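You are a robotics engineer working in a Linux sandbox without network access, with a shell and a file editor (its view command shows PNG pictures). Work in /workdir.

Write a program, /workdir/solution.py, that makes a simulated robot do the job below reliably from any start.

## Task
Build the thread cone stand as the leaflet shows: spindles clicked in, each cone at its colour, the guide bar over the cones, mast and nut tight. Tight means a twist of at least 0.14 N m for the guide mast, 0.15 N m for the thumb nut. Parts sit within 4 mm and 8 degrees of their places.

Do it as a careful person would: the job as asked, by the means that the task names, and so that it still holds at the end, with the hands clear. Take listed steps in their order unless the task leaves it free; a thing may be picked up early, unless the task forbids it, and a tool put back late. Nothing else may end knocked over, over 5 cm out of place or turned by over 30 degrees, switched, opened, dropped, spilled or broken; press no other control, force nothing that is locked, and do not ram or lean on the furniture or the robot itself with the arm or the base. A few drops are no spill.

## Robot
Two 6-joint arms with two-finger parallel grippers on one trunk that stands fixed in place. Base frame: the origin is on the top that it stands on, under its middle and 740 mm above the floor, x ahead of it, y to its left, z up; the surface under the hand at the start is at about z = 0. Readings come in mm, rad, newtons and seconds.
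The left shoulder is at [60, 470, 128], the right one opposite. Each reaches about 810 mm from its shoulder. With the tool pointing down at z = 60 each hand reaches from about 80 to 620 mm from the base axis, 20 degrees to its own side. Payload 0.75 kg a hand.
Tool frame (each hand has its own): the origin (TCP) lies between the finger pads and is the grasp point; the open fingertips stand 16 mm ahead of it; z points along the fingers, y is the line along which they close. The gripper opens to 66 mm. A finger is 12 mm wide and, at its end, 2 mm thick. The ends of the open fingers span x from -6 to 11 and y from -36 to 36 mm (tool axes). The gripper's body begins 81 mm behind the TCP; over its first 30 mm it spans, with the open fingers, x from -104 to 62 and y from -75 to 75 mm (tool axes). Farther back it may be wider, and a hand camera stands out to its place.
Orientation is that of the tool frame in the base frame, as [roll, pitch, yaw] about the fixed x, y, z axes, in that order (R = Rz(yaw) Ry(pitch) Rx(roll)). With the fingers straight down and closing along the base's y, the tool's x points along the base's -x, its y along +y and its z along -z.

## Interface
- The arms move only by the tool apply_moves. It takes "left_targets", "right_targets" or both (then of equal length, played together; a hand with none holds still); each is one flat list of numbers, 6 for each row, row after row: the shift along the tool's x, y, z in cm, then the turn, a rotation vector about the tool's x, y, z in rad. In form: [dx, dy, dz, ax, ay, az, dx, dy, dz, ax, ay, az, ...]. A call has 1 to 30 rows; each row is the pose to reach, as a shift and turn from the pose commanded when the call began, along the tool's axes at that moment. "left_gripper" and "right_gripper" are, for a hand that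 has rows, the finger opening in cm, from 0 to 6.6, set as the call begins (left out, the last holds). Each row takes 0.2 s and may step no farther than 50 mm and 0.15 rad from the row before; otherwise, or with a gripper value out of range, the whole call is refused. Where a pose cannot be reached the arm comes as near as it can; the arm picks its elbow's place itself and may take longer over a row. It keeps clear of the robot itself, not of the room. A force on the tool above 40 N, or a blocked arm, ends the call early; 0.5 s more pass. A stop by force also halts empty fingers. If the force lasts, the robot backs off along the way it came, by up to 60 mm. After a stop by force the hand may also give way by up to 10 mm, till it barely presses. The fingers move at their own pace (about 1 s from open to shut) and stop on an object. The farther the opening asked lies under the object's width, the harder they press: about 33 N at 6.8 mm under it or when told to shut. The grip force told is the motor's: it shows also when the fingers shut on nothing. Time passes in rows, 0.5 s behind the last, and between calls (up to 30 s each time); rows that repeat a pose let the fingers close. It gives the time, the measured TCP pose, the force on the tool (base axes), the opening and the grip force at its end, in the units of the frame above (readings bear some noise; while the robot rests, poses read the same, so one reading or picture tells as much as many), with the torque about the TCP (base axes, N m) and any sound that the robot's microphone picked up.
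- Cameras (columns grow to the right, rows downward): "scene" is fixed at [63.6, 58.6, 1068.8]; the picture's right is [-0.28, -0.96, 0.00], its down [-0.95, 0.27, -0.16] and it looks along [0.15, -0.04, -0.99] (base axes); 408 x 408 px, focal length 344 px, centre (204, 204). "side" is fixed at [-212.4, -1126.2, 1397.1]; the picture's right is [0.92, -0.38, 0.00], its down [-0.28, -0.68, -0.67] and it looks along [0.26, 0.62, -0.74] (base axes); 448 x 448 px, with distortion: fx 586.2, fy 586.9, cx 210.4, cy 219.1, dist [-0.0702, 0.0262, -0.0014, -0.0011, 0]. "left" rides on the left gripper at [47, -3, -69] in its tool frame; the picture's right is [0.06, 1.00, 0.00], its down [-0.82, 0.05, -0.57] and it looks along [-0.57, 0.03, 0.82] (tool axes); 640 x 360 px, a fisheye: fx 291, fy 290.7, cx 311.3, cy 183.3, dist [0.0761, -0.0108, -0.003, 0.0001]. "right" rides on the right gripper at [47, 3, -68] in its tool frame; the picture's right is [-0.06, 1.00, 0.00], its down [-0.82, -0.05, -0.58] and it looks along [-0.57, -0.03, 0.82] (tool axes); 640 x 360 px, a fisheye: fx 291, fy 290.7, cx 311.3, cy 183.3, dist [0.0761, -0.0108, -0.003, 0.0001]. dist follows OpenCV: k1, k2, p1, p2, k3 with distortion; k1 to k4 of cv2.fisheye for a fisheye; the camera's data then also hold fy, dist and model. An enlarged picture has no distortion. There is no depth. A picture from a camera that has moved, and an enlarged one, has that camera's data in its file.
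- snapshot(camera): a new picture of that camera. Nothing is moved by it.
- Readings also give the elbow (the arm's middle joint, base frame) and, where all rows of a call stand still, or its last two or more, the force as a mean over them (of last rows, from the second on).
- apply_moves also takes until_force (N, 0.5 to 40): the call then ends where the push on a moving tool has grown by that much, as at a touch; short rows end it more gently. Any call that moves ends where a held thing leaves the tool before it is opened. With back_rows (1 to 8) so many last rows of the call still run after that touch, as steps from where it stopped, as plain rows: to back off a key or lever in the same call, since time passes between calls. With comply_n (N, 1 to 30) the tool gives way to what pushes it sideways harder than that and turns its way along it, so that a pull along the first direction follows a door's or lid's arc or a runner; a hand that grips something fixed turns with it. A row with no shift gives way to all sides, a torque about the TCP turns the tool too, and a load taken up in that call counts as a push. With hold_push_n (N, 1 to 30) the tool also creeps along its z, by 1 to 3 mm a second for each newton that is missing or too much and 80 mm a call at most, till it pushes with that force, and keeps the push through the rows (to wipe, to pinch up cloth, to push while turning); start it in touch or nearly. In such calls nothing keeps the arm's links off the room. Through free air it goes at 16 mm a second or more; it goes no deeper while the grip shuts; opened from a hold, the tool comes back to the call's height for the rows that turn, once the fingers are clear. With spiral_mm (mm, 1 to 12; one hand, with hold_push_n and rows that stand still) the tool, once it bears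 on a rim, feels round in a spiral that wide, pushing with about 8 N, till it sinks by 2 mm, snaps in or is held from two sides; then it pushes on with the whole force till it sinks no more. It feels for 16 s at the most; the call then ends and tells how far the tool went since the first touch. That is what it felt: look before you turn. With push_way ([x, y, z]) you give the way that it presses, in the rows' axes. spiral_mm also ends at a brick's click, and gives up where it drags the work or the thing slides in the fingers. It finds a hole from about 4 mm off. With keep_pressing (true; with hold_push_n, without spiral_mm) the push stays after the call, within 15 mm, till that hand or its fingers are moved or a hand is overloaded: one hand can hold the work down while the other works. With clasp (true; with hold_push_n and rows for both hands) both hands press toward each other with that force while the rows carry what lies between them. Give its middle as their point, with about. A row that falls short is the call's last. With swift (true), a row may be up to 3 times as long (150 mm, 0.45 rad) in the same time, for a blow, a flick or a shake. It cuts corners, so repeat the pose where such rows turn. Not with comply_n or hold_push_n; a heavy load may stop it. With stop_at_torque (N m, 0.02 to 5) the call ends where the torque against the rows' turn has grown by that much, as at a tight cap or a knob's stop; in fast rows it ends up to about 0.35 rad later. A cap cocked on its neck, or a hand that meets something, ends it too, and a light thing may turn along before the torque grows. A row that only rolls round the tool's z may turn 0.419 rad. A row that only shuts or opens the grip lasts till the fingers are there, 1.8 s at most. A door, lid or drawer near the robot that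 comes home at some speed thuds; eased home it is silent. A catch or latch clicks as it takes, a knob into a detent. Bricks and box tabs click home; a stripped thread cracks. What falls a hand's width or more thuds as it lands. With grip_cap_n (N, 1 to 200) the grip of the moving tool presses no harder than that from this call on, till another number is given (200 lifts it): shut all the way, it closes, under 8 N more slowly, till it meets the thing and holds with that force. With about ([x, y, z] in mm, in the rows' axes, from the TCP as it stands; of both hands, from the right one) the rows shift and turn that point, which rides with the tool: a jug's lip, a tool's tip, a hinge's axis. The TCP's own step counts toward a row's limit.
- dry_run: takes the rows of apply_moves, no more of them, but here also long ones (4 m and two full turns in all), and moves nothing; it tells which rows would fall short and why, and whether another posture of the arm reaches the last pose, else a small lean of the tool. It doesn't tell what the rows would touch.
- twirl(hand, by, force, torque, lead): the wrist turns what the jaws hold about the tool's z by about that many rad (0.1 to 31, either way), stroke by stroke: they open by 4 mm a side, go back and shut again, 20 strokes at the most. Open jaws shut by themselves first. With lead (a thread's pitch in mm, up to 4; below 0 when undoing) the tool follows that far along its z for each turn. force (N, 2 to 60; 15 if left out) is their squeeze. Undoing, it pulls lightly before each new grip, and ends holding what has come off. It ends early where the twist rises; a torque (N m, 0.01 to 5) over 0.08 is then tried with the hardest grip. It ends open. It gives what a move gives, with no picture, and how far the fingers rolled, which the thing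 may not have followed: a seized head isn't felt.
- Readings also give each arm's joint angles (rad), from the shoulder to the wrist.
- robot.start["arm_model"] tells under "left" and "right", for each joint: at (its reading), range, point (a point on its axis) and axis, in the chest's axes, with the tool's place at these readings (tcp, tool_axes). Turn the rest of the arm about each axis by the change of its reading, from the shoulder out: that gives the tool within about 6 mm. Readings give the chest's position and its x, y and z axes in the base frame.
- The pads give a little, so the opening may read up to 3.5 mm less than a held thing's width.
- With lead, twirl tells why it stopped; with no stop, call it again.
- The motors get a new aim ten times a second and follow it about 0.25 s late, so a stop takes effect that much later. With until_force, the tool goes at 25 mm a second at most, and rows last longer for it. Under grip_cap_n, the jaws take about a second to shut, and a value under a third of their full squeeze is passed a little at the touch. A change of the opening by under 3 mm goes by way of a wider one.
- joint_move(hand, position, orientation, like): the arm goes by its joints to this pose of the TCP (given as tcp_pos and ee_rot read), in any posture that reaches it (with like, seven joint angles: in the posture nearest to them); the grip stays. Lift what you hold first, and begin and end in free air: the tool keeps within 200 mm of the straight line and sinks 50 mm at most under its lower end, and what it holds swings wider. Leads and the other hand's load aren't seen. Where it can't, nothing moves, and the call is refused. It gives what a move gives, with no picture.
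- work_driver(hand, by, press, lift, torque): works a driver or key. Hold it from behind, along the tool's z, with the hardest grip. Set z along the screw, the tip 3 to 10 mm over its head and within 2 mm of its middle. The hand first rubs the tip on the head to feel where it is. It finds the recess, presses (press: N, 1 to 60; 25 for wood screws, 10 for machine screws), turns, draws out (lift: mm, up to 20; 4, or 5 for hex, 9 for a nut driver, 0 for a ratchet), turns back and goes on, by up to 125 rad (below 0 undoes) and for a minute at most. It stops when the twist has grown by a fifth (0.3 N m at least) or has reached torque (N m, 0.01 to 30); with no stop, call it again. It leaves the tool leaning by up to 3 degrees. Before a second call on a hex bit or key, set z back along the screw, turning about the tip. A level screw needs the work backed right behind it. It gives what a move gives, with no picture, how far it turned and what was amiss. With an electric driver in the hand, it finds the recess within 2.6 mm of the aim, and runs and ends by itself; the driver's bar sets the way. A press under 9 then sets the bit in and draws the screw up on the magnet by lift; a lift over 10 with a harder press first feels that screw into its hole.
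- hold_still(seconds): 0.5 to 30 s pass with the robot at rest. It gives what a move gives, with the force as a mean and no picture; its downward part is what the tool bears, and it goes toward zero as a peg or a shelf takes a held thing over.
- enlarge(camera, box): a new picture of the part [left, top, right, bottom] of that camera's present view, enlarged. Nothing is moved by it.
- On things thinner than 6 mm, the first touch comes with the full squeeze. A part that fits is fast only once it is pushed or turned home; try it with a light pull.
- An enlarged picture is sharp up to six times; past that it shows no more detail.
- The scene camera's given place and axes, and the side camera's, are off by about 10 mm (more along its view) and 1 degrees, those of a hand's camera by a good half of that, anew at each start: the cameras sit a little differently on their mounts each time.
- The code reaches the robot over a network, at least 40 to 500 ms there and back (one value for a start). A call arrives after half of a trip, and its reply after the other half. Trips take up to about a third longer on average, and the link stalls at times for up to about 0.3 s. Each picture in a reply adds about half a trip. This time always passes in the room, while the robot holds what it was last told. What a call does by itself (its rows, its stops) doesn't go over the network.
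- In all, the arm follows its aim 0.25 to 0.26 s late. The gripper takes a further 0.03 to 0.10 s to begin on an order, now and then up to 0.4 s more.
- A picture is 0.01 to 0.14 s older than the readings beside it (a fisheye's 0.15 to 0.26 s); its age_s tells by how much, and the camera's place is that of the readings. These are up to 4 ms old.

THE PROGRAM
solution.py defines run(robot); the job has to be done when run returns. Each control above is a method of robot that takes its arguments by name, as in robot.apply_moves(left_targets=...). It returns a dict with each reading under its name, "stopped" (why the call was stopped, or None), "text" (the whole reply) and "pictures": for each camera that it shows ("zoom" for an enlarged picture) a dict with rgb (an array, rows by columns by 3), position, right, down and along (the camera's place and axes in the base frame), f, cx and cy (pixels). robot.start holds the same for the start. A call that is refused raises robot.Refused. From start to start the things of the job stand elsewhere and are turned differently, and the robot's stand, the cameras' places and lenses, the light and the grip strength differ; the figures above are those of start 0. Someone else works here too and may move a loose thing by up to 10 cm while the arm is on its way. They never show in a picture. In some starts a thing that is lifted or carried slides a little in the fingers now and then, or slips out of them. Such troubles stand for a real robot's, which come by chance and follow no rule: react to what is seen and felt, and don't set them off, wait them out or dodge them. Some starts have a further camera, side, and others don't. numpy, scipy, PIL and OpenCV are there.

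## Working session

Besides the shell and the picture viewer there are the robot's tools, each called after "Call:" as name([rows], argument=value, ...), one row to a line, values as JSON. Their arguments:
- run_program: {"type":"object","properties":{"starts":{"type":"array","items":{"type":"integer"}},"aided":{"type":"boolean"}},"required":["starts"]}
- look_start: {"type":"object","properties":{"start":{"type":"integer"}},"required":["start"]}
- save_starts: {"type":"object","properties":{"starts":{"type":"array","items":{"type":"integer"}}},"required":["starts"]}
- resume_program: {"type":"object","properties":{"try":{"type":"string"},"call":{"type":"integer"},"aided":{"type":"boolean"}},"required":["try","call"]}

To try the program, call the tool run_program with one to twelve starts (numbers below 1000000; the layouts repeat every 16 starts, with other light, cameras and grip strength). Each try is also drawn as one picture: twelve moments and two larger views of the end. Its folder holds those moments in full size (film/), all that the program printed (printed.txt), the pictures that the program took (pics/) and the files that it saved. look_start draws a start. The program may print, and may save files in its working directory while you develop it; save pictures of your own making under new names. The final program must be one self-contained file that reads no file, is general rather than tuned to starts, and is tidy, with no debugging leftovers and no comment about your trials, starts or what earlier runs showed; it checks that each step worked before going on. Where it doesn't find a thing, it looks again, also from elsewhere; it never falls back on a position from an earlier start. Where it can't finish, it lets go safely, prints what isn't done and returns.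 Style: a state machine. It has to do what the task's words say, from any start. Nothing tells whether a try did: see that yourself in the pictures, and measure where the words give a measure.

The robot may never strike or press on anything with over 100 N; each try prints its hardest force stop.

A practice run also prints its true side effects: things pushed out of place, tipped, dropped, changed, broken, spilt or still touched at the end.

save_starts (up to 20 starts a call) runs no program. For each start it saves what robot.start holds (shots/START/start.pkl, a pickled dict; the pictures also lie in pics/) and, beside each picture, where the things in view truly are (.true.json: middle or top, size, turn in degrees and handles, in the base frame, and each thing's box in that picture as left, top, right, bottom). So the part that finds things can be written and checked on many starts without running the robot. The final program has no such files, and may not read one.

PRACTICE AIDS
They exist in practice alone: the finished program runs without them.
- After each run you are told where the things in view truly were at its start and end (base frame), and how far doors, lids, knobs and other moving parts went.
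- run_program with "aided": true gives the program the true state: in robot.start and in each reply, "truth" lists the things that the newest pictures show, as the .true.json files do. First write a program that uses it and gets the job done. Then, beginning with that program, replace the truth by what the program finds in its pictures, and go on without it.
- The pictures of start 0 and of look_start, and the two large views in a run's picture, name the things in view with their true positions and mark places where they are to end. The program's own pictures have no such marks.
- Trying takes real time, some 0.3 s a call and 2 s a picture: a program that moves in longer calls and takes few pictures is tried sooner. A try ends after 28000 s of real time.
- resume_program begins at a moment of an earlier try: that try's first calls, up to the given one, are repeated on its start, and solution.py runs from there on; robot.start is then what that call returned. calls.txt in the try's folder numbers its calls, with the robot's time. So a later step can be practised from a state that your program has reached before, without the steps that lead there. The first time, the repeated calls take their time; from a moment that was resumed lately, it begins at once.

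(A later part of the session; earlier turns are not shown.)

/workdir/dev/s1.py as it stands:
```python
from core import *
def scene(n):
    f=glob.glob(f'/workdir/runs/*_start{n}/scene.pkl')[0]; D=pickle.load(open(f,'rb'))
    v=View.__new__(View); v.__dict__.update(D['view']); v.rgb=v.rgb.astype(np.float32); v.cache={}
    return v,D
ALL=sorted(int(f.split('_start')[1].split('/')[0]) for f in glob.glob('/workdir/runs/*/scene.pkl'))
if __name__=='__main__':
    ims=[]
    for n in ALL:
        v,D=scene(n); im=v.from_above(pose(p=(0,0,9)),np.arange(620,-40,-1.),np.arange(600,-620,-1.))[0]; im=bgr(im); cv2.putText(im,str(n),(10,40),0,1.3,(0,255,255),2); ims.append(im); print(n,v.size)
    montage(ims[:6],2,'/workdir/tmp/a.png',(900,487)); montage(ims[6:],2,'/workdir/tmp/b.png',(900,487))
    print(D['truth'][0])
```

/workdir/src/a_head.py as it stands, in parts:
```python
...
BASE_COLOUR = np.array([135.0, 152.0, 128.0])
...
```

```bash
cd /workdir
for r in 022_start4 022_start8 022_start10; do grep -A2 INSPECT runs/$r/notes.txt | grep ' fit ' | sed 's/moved.*at//; s/sd.*//' | awk '{printf "%s | ", $0} END{print ""}' | sed 's/  */ /g'; done; grep -h 'lower' runs/022_start*/notes.txt | awk '{print $NF}' | tr '\n' ' '
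```

```text
[58] fit MAST 0.72 [ 0.4 0.3 29.9] [-0.1 0.2] | [156] fit SPINDLE 0.84 [ 1.4 -118.2 12.6] [0. 0.] | [187] fit SPINDLE 0.77 [ 0.5 -49.2 12.9] [-0.5 -0.3] | [217] fit SPINDLE 0.73 [-0. 50.6 12.2] [ 0.1 -0.9] | [238] fit SPINDLE 0.85 [ 0.2 118.1 12.2] [ 0.2 -0.2] | [263] fit ADAPTER 0.85 [ 0.7 -118.4 24.7] [-0.1 0.1] | [288] fit ADAPTER 0.89 [ 0. -50.4 24.4] [-0.1 -0.1] | [315] fit ADAPTER 0.87 [-0.7 50.5 25. ] [0. 0.1] | [340] fit ADAPTER 0.88 [ 0.4 117.8 24.6] [-0.1 0.1] | [364] fit CONE 0.79 [ 0.5 -49.8 32.5] [-0. -0.1] | [387] fit CONE 0.70 [ -0.1 -118.7 32.4] [-0.1 -0. ] | [409] fit CONE 0.71 [-1.4 50.5 33. ] [0.2 0.3] | [459] fit CONE 0.82 [ 0.2 118.4 32.7] [-0. 0.3] | [485] fit BAR 0.44 [ -0.3 -0.4 173.4] [ 1.1 -1.3] | [575] fit NUT 0.60 [ -0.1 0.3 188.7] [-0.4 -1.4] | 
[60] fit MAST 0.68 [ 0.4 0.4 30.6] [-0.2 0.3] | [141] fit SPINDLE 0.71 [ -2.3 -117.6 14.2] [ 0.9 -0.1] | [173] fit SPINDLE 0.79 [-0.3 50.3 13.3] [ 0.4 -0.2] | [199] fit SPINDLE 0.84 [ -0. 118.5 12.3] [ 0.5 -0.6] | [243] fit SPINDLE 0.60 [ 1.3 -49.9 16. ] [-0.1 0.1] | [280] fit ADAPTER 0.88 [ -0.5 -117.9 25. ] [-0.1 -0.1] | [311] fit ADAPTER 0.94 [-0.6 50.5 24.7] [-0. 0.1] | [342] fit ADAPTER 0.86 [ 0.8 118.2 24.7] [-0.2 0.1] | [366] fit ADAPTER 0.87 [ 0.1 -49.5 25. ] [-0.4 -0. ] | [393] fit CONE 0.76 [ -0. -49.7 32.5] [ 0.1 -0. ] | [416] fit CONE 0.74 [ 1. -117.1 32.8] [-0.1 -0.1] | [442] fit CONE 0.72 [ 1.5 50.6 32.8] [-0. 0.] | [466] fit CONE 0.78 [ 0.4 118.1 33.2] [-0.1 -0.4] | [488] fit BAR 0.58 [ 1.2 0.6 174.7] [0.9 0.9] | 
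[61] fit MAST 0.66 [ 0.5 0. 30.5] [-0.1 0.4] | [145] fit SPINDLE 0.83 [ -3. -118. 12.5] [ 1.2 -0.2] | [172] fit SPINDLE 0.63 [ -1.8 -49.5 14.9] [ 0.4 -0.2] | [215] fit SPINDLE 0.81 [ 0.2 50.6 12.9] [ 0.4 -0.5] | [240] fit SPINDLE 0.80 [ 0.4 118.1 12.5] [ 0.1 -0.2] | [274] fit ADAPTER 0.79 [ -0.5 -117.7 24.8] [0.4 0.1] | [304] fit ADAPTER 0.81 [ -0.5 -49.6 25.3] [ 0.4 -0.1] | [339] fit ADAPTER 0.94 [-0.3 50.4 24.6] [0.1 0.1] | [365] fit ADAPTER 0.86 [ -0. 118.1 24.6] [-0.2 0.1] | [388] fit CONE 0.81 [-1.1 49.8 33. ] [-0.2 0.3] | [413] fit CONE 0.76 [ -0.8 -49. 32.4] [ 0. -0.1] | [446] fit CONE 0.45 [ 0.7 116.9 33.8] [0.5 2.1] | [471] fit CONE 0.76 [ 1.1 -118.3 32.5] [-0.1 -0.1] | [498] fit BAR 0.55 [ -0.3 0.4 178.3] [0.9 1.7] | [605] fit NUT 0.67 [ 0.7 -0.1 188.1] [-0.2 0.1] | 
si-0.7,1.8,30.1(F5) si-2.4,-118.6,12.5(F9) si-1.1,-50.3,13.2(F8) si-0.5,51.3,13.4(F2) si0.5,118.3,12.8(F9) si-0.6,-118.6,25.2(F8) si-0.5,-50.0,25.8(F7) si-0.4,50.9,24.7(F6) si1.4,117.9,24.8(F12) si-1.0,49.5,33.7(F10) si-1.2,-49.5,33.4(F9) si2.6,117.5,40.6(F0) si0.9,-119.4,33.3(F7) si-0.1,0.1,175.0(F15) si-0.1,-0.9,189.1(F5) si-0.2,3.1,30.3(F6) si1.3,-117.8,14.0(F4) si0.1,-48.9,13.3(F5) si-0.4,50.9,12.5(F5) si-0.4,118.8,13.1(F5) si0.8,-117.6,25.2(F5) si-0.0,-50.7,24.9(F7) si-0.8,50.9,24.9(F6) si0.7,118.1,25.2(F6) si0.2,-49.6,32.9(F6) si-0.9,-118.1,32.8(F6) si-1.1,50.4,33.2(F3) si-83.7,-181.9,8.7(F10) si0.1,117.9,33.0(F9) si0.4,0.7,175.2(F3) si-83.4,-59.8,9.0(F8) si-0.4,1.0,189.0(F8) si-0.1,1.3,30.3(F3) si-0.6,-118.8,14.0(F3) si-0.7,51.2,12.9(F7) si-1.2,119.8,12.3(F3) si-0.3,-49.9,14.5(F4) si-0.7,-117.9,25.1(F7) si-0.3,50.9,24.9(F7) si0.5,118.3,25.5(F6) si0.0,-49.1,25.2(F4) si-0.0,-50.0,33.2(F6) si0.5,-117.6,33.3(F4) si2.0,50.2,33.0(F9) si0.1,117.2,33.3(F6) si1.5,1.0,175.1(F6) 
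```

```bash
cd /workdir; wc -l src/*.py dev/*.py; cat build.sh
```

```text
    25 src/a_head.py
   202 src/b_geom.py
   349 src/c_arm.py
   213 src/d_locate.py
    49 src/e_fingers.py
   146 src/f_room.py
   280 src/g_shapes.py
   273 src/h_layout.py
   320 src/i_hand.py
   127 src/j_survey.py
   102 src/k_job.py
    28 dev/core.py
   113 dev/dj.py
    18 dev/e1.py
    28 dev/e2.py
    31 dev/e3.py
    17 dev/e4.py
    25 dev/e5.py
    13 dev/kin.py
    15 dev/kin2.py
    38 dev/p1.py
     5 dev/p2.py
    12 dev/plot.py
    12 dev/s1.py
    34 dev/s2.py
    31 dev/s3.py
    23 dev/s4.py
    27 dev/s5.py
    11 dev/s6.py
     8 dev/sh.py
    19 dev/t1.py
    13 dev/t2.py
    10 dev/t3.py
    38 dev/t4.py
    15 dev/tl.py
    71 dev/trk.py
    32 dev/trk2.py
    54 dev/trk3.py
    11 dev/ts.py
    19 dev/v1.py
    19 dev/v10.py
    24 dev/v11.py
    13 dev/v12.py
    30 dev/v13.py
    12 dev/v14.py
    10 dev/v15.py
     7 dev/v16.py
     8 dev/v17.py
    51 dev/v18.py
     8 dev/v19.py
    18 dev/v2.py
    15 dev/v20.py
    10 dev/v21.py
    18 dev/v22.py
    46 dev/v23.py
    10 dev/v24.py
    10 dev/v25.py
    14 dev/v26.py
     5 dev/v3.py
    16 dev/v4.py
    41 dev/v5.py
    13 dev/v6.py
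    11 dev/v7.py
    13 dev/v8.py
    24 dev/v9.py
    23 dev/vw.py
    15 dev/x1.py
    20 dev/x10.py
    28 dev/x2.py
    17 dev/x3.py
    13 dev/x4.py
    22 dev/x5.py
    16 dev/x6.py
    19 dev/x7.py
    26 dev/x8.py
    14 dev/x9.py
   164 dev/xl.py
    52 dev/xlib.py
     1 dev/y1.py
    15 dev/y2.py
     8 dev/y3.py
  3756 total
#!/bin/bash
# build.sh [experiment files...] : concatenates src (and experiments) into solution.py
cd /workdir; cat src/*.py "$@" > solution.py; python -c "import ast;ast.parse(open('solution.py').read())"
```

```bash
cd /workdir; cat src/a_head.py src/b_geom.py src/c_arm.py
```

```text
"""Builds the thread cone stand: mast, spindles, adapters, cones, guide bar and thumb nut.

Lengths are in mm, angles in rad, forces in N. Poses are 4 x 4 matrices.
"""

import re

import cv2
import numpy as np
from scipy.linalg import block_diag
from scipy.ndimage import gaussian_filter1d
from scipy.optimize import least_squares, linear_sum_assignment
from scipy.spatial.transform import Rotation

# ---------------------------------------------------------------- the kit

MAT_TOP = 9.0
MAT_HALF = np.array([150.0, 400.0])
MAT_COLOUR = np.array([68.0, 84.0, 68.0])
BASE_TOP = 25.0
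BASE_HALF = np.array([50.0, 155.0])
BASE_COLOUR = np.array([135.0, 152.0, 128.0])
SEATS = (118.0, 50.0, -50.0, -118.0)
RACK_HOLES = (-67.5, -22.5, 22.5, 67.5)
THREAD_COLOURS = {"cream": (206, 196, 144), "amber": (188, 140, 48), "red": (120, 44, 49), "black": (43, 42, 37)}


# ---------------------------------------------------------------- geometry

UP = np.array([0.0, 0.0, 1.0])
DOWN = np.diag([-1.0, 1.0, -1.0])


def unit(v):
    v = np.asarray(v, float)
    return v / np.maximum(np.linalg.norm(v, axis=-1, keepdims=True), 1e-12)


def length(v):
    return np.linalg.norm(v, axis=-1)


def turn(vector):
    """Rotation matrices of rotation vectors."""
    vector = np.array(vector, float)
    return Rotation.from_rotvec(vector.reshape(-1, 3)).as_matrix().reshape(vector.shape + (3,))


def turn_vector(R):
    return Rotation.from_matrix(np.array(R).reshape(-1, 3, 3)).as_rotvec().reshape(R.shape[:-1])


def about(axis, angle):
    """Rotation matrices about a coordinate axis (0, 1 or 2)."""
    angle = np.asarray(angle, float)
    i, j = (axis + 1) % 3, (axis + 2) % 3
    R = np.zeros(angle.shape + (3, 3))
    R[..., axis, axis] = 1
    R[..., i, i] = R[..., j, j] = np.cos(angle)
    R[..., j, i] = np.sin(angle)
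    R[..., i, j] = -np.sin(angle)
    return R


def pose(R=np.eye(3), p=(0, 0, 0)):
    R, p = np.asarray(R, float), np.asarray(p, float)
    T = np.zeros(np.broadcast_shapes(R.shape[:-2], p.shape[:-1]) + (4, 4))
    T[..., :3, :3], T[..., :3, 3], T[..., 3, 3] = R, p, 1
    return T


def inverse(T):
    Rt = np.swapaxes(T[..., :3, :3], -1, -2)
    return pose(Rt, -(Rt @ T[..., :3, 3:])[..., 0])


def carry(T, points):
    """Points (n, 3), or a single point, carried by one pose or by a stack of poses."""
    points = np.asarray(points, float)
    if points.ndim == 1:
        return T[..., :3, :3] @ points + T[..., :3, 3]
    return points @ np.swapaxes(T[..., :3, :3], -1, -2) + T[..., None, :3, 3]


def shifted(T, shift):
    return pose(T[..., :3, :3], T[..., :3, 3] + shift)


def backed(T, distance):
    """The tool's pose drawn back along its fingers."""
    return T @ pose(p=-distance * UP)


def nudged(T, x):
    """T shifted by x[:3] and turned about its own origin by x[3:], both in world axes."""
    x = np.asarray(x, float)
    return pose(turn(x[..., 3:]) @ T[..., :3, :3], T[..., :3, 3] + x[..., :3])


def difference(A, B):
    """The x for which nudged(B, x) is A."""
    R = A[..., :3, :3] @ np.swapaxes(B[..., :3, :3], -1, -2)
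    return np.concatenate([A[..., :3, 3] - B[..., :3, 3], turn_vector(R)], -1)


def blend(A, B, share):
    return nudged(A, np.multiply.outer(share, difference(B, A)))


def flat_pose(x, y, yaw, z=0.0):
    return pose(about(2, yaw), (x, y, z))


def yaw_of(T):
    return np.arctan2(T[1, 0], T[0, 0])


def axis_pose(foot, axis):
    """The pose at foot whose z is axis, turned no more than that needs."""
    axis = unit(axis)
    hinge = np.cross(UP, axis)
    hinge = unit(hinge) if length(hinge) > 1e-9 else np.array([1.0, 0.0, 0.0])
    return pose(turn(hinge * np.arccos(np.clip(axis[2], -1, 1))), foot)


def tilt_of(T):
    return np.arccos(np.clip(T[..., 2, 2], -1, 1))


def grid(*axes):
    return np.stack(np.meshgrid(*axes, indexing="ij"), -1).reshape(-1, len(axes)).astype(float)


def span(half, step):
    n = int(round(half / step))
    return np.arange(-n, n + 1) * step


def nearest_rotation(M):
    u, _, v = np.linalg.svd(M)
    return u @ v


def sample(image, uv):
    """The image's values at an array of pixel positions."""
    flat = np.asarray(uv, np.float32).reshape(-1, 2)
    count = len(flat)
    maps = np.zeros((count // 1024 + 1, 1024, 2), np.float32)
    maps.reshape(-1, 2)[:count] = flat
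    values = cv2.remap(image, maps, None, cv2.INTER_LINEAR, borderMode=cv2.BORDER_REPLICATE)
    return values.reshape((-1,) + image.shape[2:])[:count].reshape(uv.shape[:-1] + image.shape[2:])


def summit(before, peak, after):
    """Where the parabola through three equally spaced values peaks, in steps from the middle."""
    return np.clip(0.5 * (before - after) / np.minimum(before - 2 * peak + after, -1e-9), -1, 1)


class View:
    """A picture with its lens and its pose (x right, y down, z along the view)."""

    def __init__(self, picture):
        self.rgb = np.asarray(picture["rgb"], np.float32)
        self.size = np.array(self.rgb.shape[1::-1])
        self.focal = np.array([picture["f"], picture.get("fy", picture["f"])], float)
        self.centre = np.array([picture["cx"], picture["cy"]], float)
        self.fisheye = np.array(picture["dist"], float) if picture.get("model") == "fisheye" else None
        axes = np.column_stack([picture[name] for name in ("right", "down", "along")])
        self.told = pose(nearest_rotation(axes), picture["position"])
        self.T = self.told
        self.cache = {}
        self.hand = None
        self.covers = []

    @property
    def eye(self):
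        return self.T[:3, 3]

    def project(self, points, T=None):
        T = self.T if T is None else T
        return self.lens((np.asarray(points, float) - T[:3, 3]) @ T[:3, :3])

    def lens(self, local):
        if self.fisheye is None:
            return local[..., :2] / np.maximum(local[..., 2:], 1e-3) * self.focal + self.centre
        off = np.maximum(np.hypot(local[..., 0], local[..., 1]), 1e-9)
        bent = self.bend(np.minimum(np.arctan2(off, local[..., 2]), 1.6))
        return local[..., :2] * (bent / off)[..., None] * self.focal + self.centre

    def bend(self, angle):
        return angle * np.polyval(np.r_[self.fisheye[::-1], 1], angle ** 2)

    def rays(self, uv):
        xy = (np.asarray(uv, float) - self.centre) / self.focal
        if self.fisheye is None:
            local = np.concatenate([xy, np.ones_like(xy[..., :1])], -1)
        else:
            angles = np.linspace(0, 1.5, 300)
            angle = np.interp(length(xy), self.bend(angles), angles)[..., None]
            local = np.concatenate([unit(xy) * np.sin(angle), np.cos(angle)], -1)
        return unit(local) @ self.T[:3, :3].T

    def on_level(self, uv, z):
        rays = self.rays(uv)
        return self.eye + rays * ((z - self.eye[2]) / np.minimum(rays[..., 2:], -1e-3))

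    def inside(self, uv, margin=0.0):
        return ((uv >= margin) & (uv <= self.size - 1 - margin)).all(-1)

    def hidden(self, points):
        """Whether the fingers of the camera's own hand, or one of the covering solids, hide the points."""
        hidden = fingers_hide(*self.hand, self.eye, points) if self.hand else np.zeros(len(points), bool)
        sight = unit(points - self.eye)
        for shape, T in self.covers:
            near = ~hidden & (length(np.cross(sight, carry(T, shape.middle) - self.eye)) < shape.reach + 1)
            if near.any():
                hidden[near] = shape.hides(carry(inverse(T), self.eye), carry(inverse(T), points[near]), 0.3)
        return hidden

    def scale(self, point):
        """Pixels to a millimetre at that point."""
        return self.focal[0] / length(point - self.eye)

    def from_above(self, T, x, y):
        """The picture laid on the x-y plane of T, at the given coordinates (rows, columns)."""
        uv = self.project(carry(T, grid(x, y, [0.0]))).reshape(len(x), len(y), 2)
        return sample(self.rgb, uv), self.inside(uv)


# ---------------------------------------------------------------- arms

class Trouble(Exception):
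    """A step did not work out; the state machine looks again and decides anew."""


class Linkage:
    """Nominal kinematics of one arm. Angles: base, shoulder, elbow, roll, pitch, spin."""

    JOINTS = [0, 1, 3, 4, 5, 6]

    def __init__(self, model, chest):
        points = np.array(model["point"], float)[self.JOINTS] + chest
        axes = np.array(model["axis"], float)[self.JOINTS]
        tcp = np.array(model["tcp"], float) + chest
        self.shoulder, elbow, wrist = points[1], points[2], points[4]
        self.upper, self.fore, self.hand = length(elbow - self.shoulder), length(wrist - elbow), length(tcp - wrist)
        self.sign = np.ones(6)
        self.sign[[0, 3, 5]] = np.sign([axes[0, 2], axes[3] @ (wrist - elbow), axes[5] @ (tcp - wrist)])
        q = np.array(model["at"])[self.JOINTS] * self.sign
        outward = (elbow - self.shoulder) @ about(2, q[0])
        self.crank = np.arctan2(outward[0], outward[2]) - q[1]
        self.limits = np.sort(np.array(model["range"], float)[self.JOINTS] * self.sign[:, None], axis=1)
        self.start = pose(nearest_rotation(np.array(model["tool_axes"], float).T), tcp)

    def forward(self, q):
        """The tool's pose, the elbow and the wrist."""
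        base = about(2, q[..., 0])
        elbow = self.shoulder + (base @ about(1, q[..., 1] + self.crank))[..., 2] * self.upper
        fore = base @ about(1, q[..., 1] + q[..., 2])
        wrist = elbow + fore[..., 2] * self.fore
        R = fore @ about(2, q[..., 3]) @ about(1, q[..., 4]) @ about(2, q[..., 5])
        return pose(R, wrist + R[..., 2] * self.hand), elbow, wrist

    def backward(self, T):
        w = T[..., :3, 3] - T[..., :3, 2] * self.hand - self.shoulder
        out = np.hypot(w[..., 0], w[..., 1])
        cosine = (out ** 2 + w[..., 2] ** 2 - self.upper ** 2 - self.fore ** 2) / (2 * self.upper * self.fore)
        bend = np.arccos(np.clip(cosine, -1, 1))
        lift = np.arctan2(out, w[..., 2]) - np.arctan2(self.fore * np.sin(bend), self.upper + self.fore * np.cos(bend))
        base = np.arctan2(w[..., 1], w[..., 0])
        M = np.swapaxes(about(2, base) @ about(1, lift + bend), -1, -2) @ T[..., :3, :3]
        return np.stack([base, lift - self.crank, bend + self.crank, np.arctan2(M[..., 1, 2], M[..., 0, 2]),
                         np.arccos(np.clip(M[..., 2, 2], -1, 1)), np.arctan2(M[..., 2, 1], -M[..., 2, 0])], -1)

    def jacobian(self, q):
        """How the tool shifts and turns (rows) with each joint (columns)."""
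        moved = self.forward(q + 1e-5 * np.eye(6))[0]
        return difference(moved, self.forward(q)[0]).T / 1e-5

    def weight(self, q):
        """Rough torques of the arm's own weight on each joint, in N m."""
        T, elbow, wrist = self.forward(q)
        base = about(2, q[..., 0])
        fore = unit(wrist - elbow)
        pitch = (base @ about(1, q[..., 1] + q[..., 2]) @ about(2, q[..., 3]))[..., 1]
        masses = [(0.8, (self.shoulder + elbow) / 2), (0.7, (elbow + wrist) / 2), (0.75, carry(T, [-15, 0, -105]))]
        joints = [(base[..., 1], self.shoulder, 0), (base[..., 1], elbow, 1), (fore, wrist, 2), (pitch, wrist, 2)]
        torques = np.zeros(q.shape)
        for k, (axis, origin, first) in enumerate(joints):
            for mass, middle in masses[first:]:
                torques[..., k + 1] += (np.cross(middle - origin, -0.00981 * mass * UP) * axis).sum(-1)
        return torques

    def slack(self, q):
        """How far (rad) a posture stays from the joints' limits and from the singular postures."""
        room = np.minimum(q - self.limits[:, 0], self.limits[:, 1] - q).min(-1)
        return np.minimum(room, np.minimum(q[..., 2] - self.crank - 0.12, q[..., 4] - 0.12))


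class Calibration:
    """Where tool and camera truly are for given readings, learnt from located pictures.

    Parameters: joint offsets (6), sag under weight (4), shift and tilt of the arm's foot (5),
    shift and turn of the camera on its mount (6).
    """

    SPREAD = np.r_[[0.04, 0.03, 0.03, 0.05, 0.05, 0.06], [0.002, 0.004, 0.008, 0.008],
                   [25, 25, 8, 0.004, 0.004], [8, 6, 8, 0.012, 0.012, 0.012]]
    USUAL = np.r_[np.zeros(6), [0, -0.002, -0.005, -0.004], np.zeros(11)]
    SCATTER = np.r_[[0.25] * 3, [0.0007] * 3]

    def __init__(self, linkage, camera):
        self.linkage = linkage
        self.told_mount = inverse(linkage.start) @ camera
        self.theta = self.USUAL.copy()
        self.cov = np.diag(self.SPREAD ** 2)
        self.sightings = []
        self.mount_sighting = None

    def foot(self, theta):
        shoulder = pose(p=self.linkage.shoulder)
        return nudged(shoulder, np.r_[theta[10:15], 0]) @ inverse(shoulder)

    def bias(self, q, theta):
        return theta[:6] + np.r_[0, theta[6:10], 0] * self.linkage.weight(q)

    def tool(self, q, theta=None):
        theta = self.theta if theta is None else theta
        return self.foot(theta) @ self.linkage.forward(q + self.bias(q, theta))[0]

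    def mount(self, theta=None):
        return nudged(self.told_mount, (self.theta if theta is None else theta)[15:])

    def camera(self, q, theta=None):
        return self.tool(q, theta) @ self.mount(theta)

    def posture(self, T):
        """The readings at which the tool truly has the pose T."""
        q = self.linkage.backward(inverse(self.foot(self.theta)) @ T)
        return q - self.bias(q - self.theta[:6], self.theta)

    def doubt(self, q):
        """Covariance of the camera's predicted pose."""
        here = self.camera(q)
        J = np.array([difference(self.camera(q, self.theta + step), here) for step in np.diag(self.SPREAD) * 1e-3])
        J = J.T / (self.SPREAD * 1e-3)
        return J @ self.cov @ J.T + np.diag((2 * self.SCATTER) ** 2)

    @staticmethod
    def root(information, scatter):
        capped = information - information @ np.linalg.solve(information + np.diag(scatter ** -2.0), information)
        values, vectors = np.linalg.eigh((capped + capped.T) / 2)
        return (vectors * np.sqrt(np.maximum(values, 0))).T

    def learn_mount(self, mount, information):
        self.mount_sighting = (mount, self.root(information, np.r_[[0.15] * 3, [0.002] * 3]))
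        self.refit()

    def learn(self, q, camera, information):
        """Takes in a located picture; it replaces an older one from nearly the same posture."""
        self.sightings = [s for s in self.sightings if np.abs(s[0] - q).max() > 0.08]
        self.sightings.append((q, camera, self.root(information, self.SCATTER)))
        self.refit()

    def refit(self):
        def misfits(theta):
            rows = []
            if self.sightings:
                q, cameras, roots = (np.array(column) for column in zip(*self.sightings))
                rows.append((roots @ difference(self.camera(q, theta), cameras)[..., None])[..., 0])
            if self.mount_sighting:
                mount, root = self.mount_sighting
                rows.append([root @ difference(self.mount(theta), mount)])
            return np.concatenate(rows)

        for repeat in range(4):
            r = misfits(self.theta)
            J = np.stack([misfits(self.theta + step) - r for step in np.diag(self.SPREAD) * 1e-4], -1) / 1e-4
            trust = 1 / np.sqrt(1 + (r ** 2).sum(1) / 20) if repeat else np.ones(len(r))
            J, r = (J * trust[:, None, None]).reshape(-1, len(self.theta)), (r * trust[:, None]).ravel()
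            H = J.T @ J + np.eye(len(self.theta))
            self.theta = self.theta - np.linalg.solve(H, J.T @ r + (self.theta - self.USUAL) / self.SPREAD) * self.SPREAD
        self.cov = np.linalg.inv(H) * np.outer(self.SPREAD, self.SPREAD)


class Link:
    """The connection to the robot; it keeps the newest readings."""

    def __init__(self, robot):
        self.robot = robot
        self.readings = robot.start
        self.heard = []

    def call(self, control, **arguments):
        try:
            reply = getattr(self.robot, control)(**arguments)
        except self.robot.Refused as refusal:
            raise Trouble(f"{control} was refused: {refusal}") from refusal
        if "time_s" in reply:
            self.readings = reply
            self.heard += re.findall(r"\w+", str(reply.get("heard") or ""))
        return reply

    def picture(self, camera, box=None):
        if box is None:
            return View(self.call("snapshot", camera=camera)["pictures"][camera])
        return View(self.call("enlarge", camera=camera, box=[int(round(edge)) for edge in box])["pictures"]["zoom"])


class Arm:
    """One arm: moves to true poses, making up for the joints' lag behind their commands."""

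    READING_NOISE = np.r_[[0.12] * 3, [0.0009] * 3, [0.0005] * 6]

    def __init__(self, link, side):
        start = link.robot.start
        self.link, self.side = link, side
        self.linkage = Linkage(start["arm_model"][side], np.array(start["chest position"], float))
        self.lens = View(start["pictures"][side])
        self.calibration = Calibration(self.linkage, self.lens.told)
        self.correction = np.eye(4)
        self.learnt_lag = np.zeros((2, 6))
        self.newest = (None, None)
        self.trail = []
        self.forget_command()

    def read(self, name):
        return np.array(self.link.readings[f"{self.side}_{name}"], float)

    @property
    def q(self):
        """The posture: the joints' coarse readings, refined by the tool's."""
        if self.newest[0] is not self.link.readings:
            q = self.read("joint angles")[Linkage.JOINTS] * self.linkage.sign
            told = pose(Rotation.from_euler("xyz", self.read("ee_rot")).as_matrix(), self.read("tcp_pos"))
            misfit = np.r_[difference(told, self.linkage.forward(q)[0]), np.zeros(6)] / self.READING_NOISE
            J = np.r_[self.linkage.jacobian(q), np.eye(6)] / self.READING_NOISE[:, None]
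            self.newest = (self.link.readings, q + np.linalg.lstsq(J, misfit, rcond=None)[0])
        return self.newest[1].copy()

    @property
    def width(self):
        return float(self.read("width"))

    @property
    def force(self):
        return self.read("wrist_force")

    @property
    def tool(self):
        return self.tool_at(self.q)

    def tool_at(self, q):
        return self.correction @ self.calibration.tool(q)

    def posture(self, T):
        return self.calibration.posture(inverse(self.correction) @ T)

    def lag(self, q):
        """Command minus reading, for each joint when it moves backward (row 0) and forward (row 1)."""
        load = self.linkage.weight(q)
        back = np.array([-3.5, -13.0 - 5.7 * load[1], -11.0, -4.0, -5.0, -6.0])
        forth = np.array([3.5, 3.0 - 1.2 * load[1], 2.0, 4.0, 7.0, 6.0])
        return np.array([back, forth]) / 1000 + self.learnt_lag

    def forget_command(self):
        """After the robot has moved by its own rules, the command is only roughly known."""
        self.middle = self.lag(self.q).mean(0)
        self.command = self.q + self.middle
        self.command_known = False

    def renew_command(self):
        """Sets the command anew where the arm stands. Only for free air."""
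        self.forget_command()
        T = self.linkage.forward(self.command)[0]
        self.link.call("joint_move", hand=self.side, position=T[:3, 3].tolist(),
                       orientation=Rotation.from_matrix(T[:3, :3]).as_euler("xyz").tolist(),
                       like=np.insert(self.command * self.linkage.sign, 2, 0).tolist())
        self.command_known = True

    def send(self, commands, grip=None, rest=1, **options):
        """Plays joint commands as rows, in as many calls as that takes. False if it was stopped."""
        rows = []
        for aim in commands:
            last = rows[-1] if rows else self.command
            step = difference(self.linkage.forward(aim)[0], self.linkage.forward(last)[0])
            pieces = int(max(length(step[:3]) / 44, length(step[3:]) / (0.135 if (aim - last)[:5].any() else 0.4))) + 1
            rows += [last + (aim - last) * (i + 1) / pieces for i in range(pieces)]
        rows += [rows[-1] if rows else self.command] * rest
        for first in range(0, len(rows), 30):
            batch = np.array(rows[first:first + 30])
            steps = inverse(self.linkage.forward(self.command)[0]) @ self.linkage.forward(batch)[0]
            targets = np.c_[steps[:, :3, 3] / 10, turn_vector(steps[:, :3, :3])]
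            arguments = {f"{self.side}_targets": targets.ravel().tolist(), **options}
            if grip is not None and first == 0:
                arguments[f"{self.side}_gripper"] = float(np.clip(grip / 10, 0, 6.6))
            reply = self.link.call("apply_moves", **arguments)
            self.command = batch[-1]
            if reply["stopped"]:
                self.forget_command()
                return False
        return True

    def follow(self, path, grip=None, free=True, **options):
        """Runs through postures (as read). In free air, what is left over at the end teaches the lag."""
        at = self.q
        commands, command, heading = [], self.command, np.zeros(6, int)
        for q in path:
            moves = np.abs(q - at) > 0.0018
            heading = np.where(moves, np.sign(q - at), heading).astype(int)
            at = np.where(moves | (heading * (q - at) > 0), q, at)
            back, forth = self.lag(q)
            command = np.select([heading > 0, heading < 0], [at + forth, at + back], command)
            commands.append(command)
        self.play(commands, grip=grip, **options)
        if free and self.command_known:
            for joint in np.nonzero(heading)[0]:
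                self.learnt_lag[int(heading[joint] > 0), joint] += 0.4 * np.clip((at - self.q)[joint], -0.01, 0.01)
        lag = self.lag(self.q)
        self.middle = lag.mean(0)
        if free:
            self.middle = np.where(heading, (self.middle + self.command - self.q - heading * (lag[1] - lag[0]) / 2) / 2, self.middle)

    def line(self, T, step=12.0):
        """Postures on the straight way to the pose T."""
        way = difference(T, self.tool)
        count = int(max(length(way[:3]) / step, length(way[3:]) / 0.1)) + 1
        return self.posture(blend(self.tool, T, np.arange(1, count + 1) / count))

    def glide(self, T, step=12.0, **options):
        path = self.line(T, step)
        if self.linkage.slack(path).min() < 0 or np.abs(np.diff(np.r_[[self.q], path], axis=0)).max() > 0.6:
            raise Trouble(f"the {self.side} arm cannot reach there")
        self.follow(path, **options)

    def levers(self, point):
        """How a point, given in the tool's frame, shifts (rows) with each joint (columns)."""
        J = self.linkage.jacobian(self.q)
        return J[:3] + np.cross(J[3:].T, self.tool[:3, :3] @ point).T

    def play(self, commands, **options):
        if not self.send(commands, **options):
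            raise Trouble(f"the {self.side} arm was stopped: {self.link.readings['stopped']}")

    def steer(self, point, shift):
        """One small step that shifts a point sideways. Only base and elbow move: the other joints stick and jump."""
        q, joints = self.q, [0, 2]
        J = self.levers(point)[:2, joints]
        step = 0.8 * np.linalg.solve(J.T @ J + 40 ** 2 * np.eye(2), J.T @ shift)
        back, forth = self.lag(q)[:, joints]
        way = np.clip(step * length(J.T) / 0.5, -1, 1)
        command = self.command.copy()
        command[joints] = (q + self.middle)[joints] + step + 0.38 * way * (forth - back)
        self.play([command], rest=0)
        self.middle[joints] += 0.5 * np.clip(step - (self.q - q)[joints], -0.003, 0.003)

    def sink(self, point, distance):
        """Lowers a point by the shoulder alone and tells how far it went. What is missing presses, with 2 N a mm."""
        q, before = self.q, carry(self.tool, point)[2]
        aim = q[1] + self.lag(q)[1, 1] - distance / self.levers(point)[2, 1]
        rows = np.tile(self.command, (int(distance / 3) + 2, 1))
        rows[:, 1] = np.linspace(self.command[1], aim, len(rows) + 1)[1:]
        self.play(rows)
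        return before - carry(self.tool, point)[2]

    def spin(self, angle, step=0.38, **options):
        """Turns the last joint alone to that angle. False if it was stopped."""
        command = self.command
        rows = np.tile(command, (int(abs(angle - command[5]) / step) + 1, 1))
        rows[:, 5] = np.linspace(command[5], angle, len(rows) + 1)[1:]
        done = self.send(rows, **options)
        self.command[:5] = command[:5]
        return done

    def fingers(self, opening):
        self.play([], grip=opening, rest=3)
```

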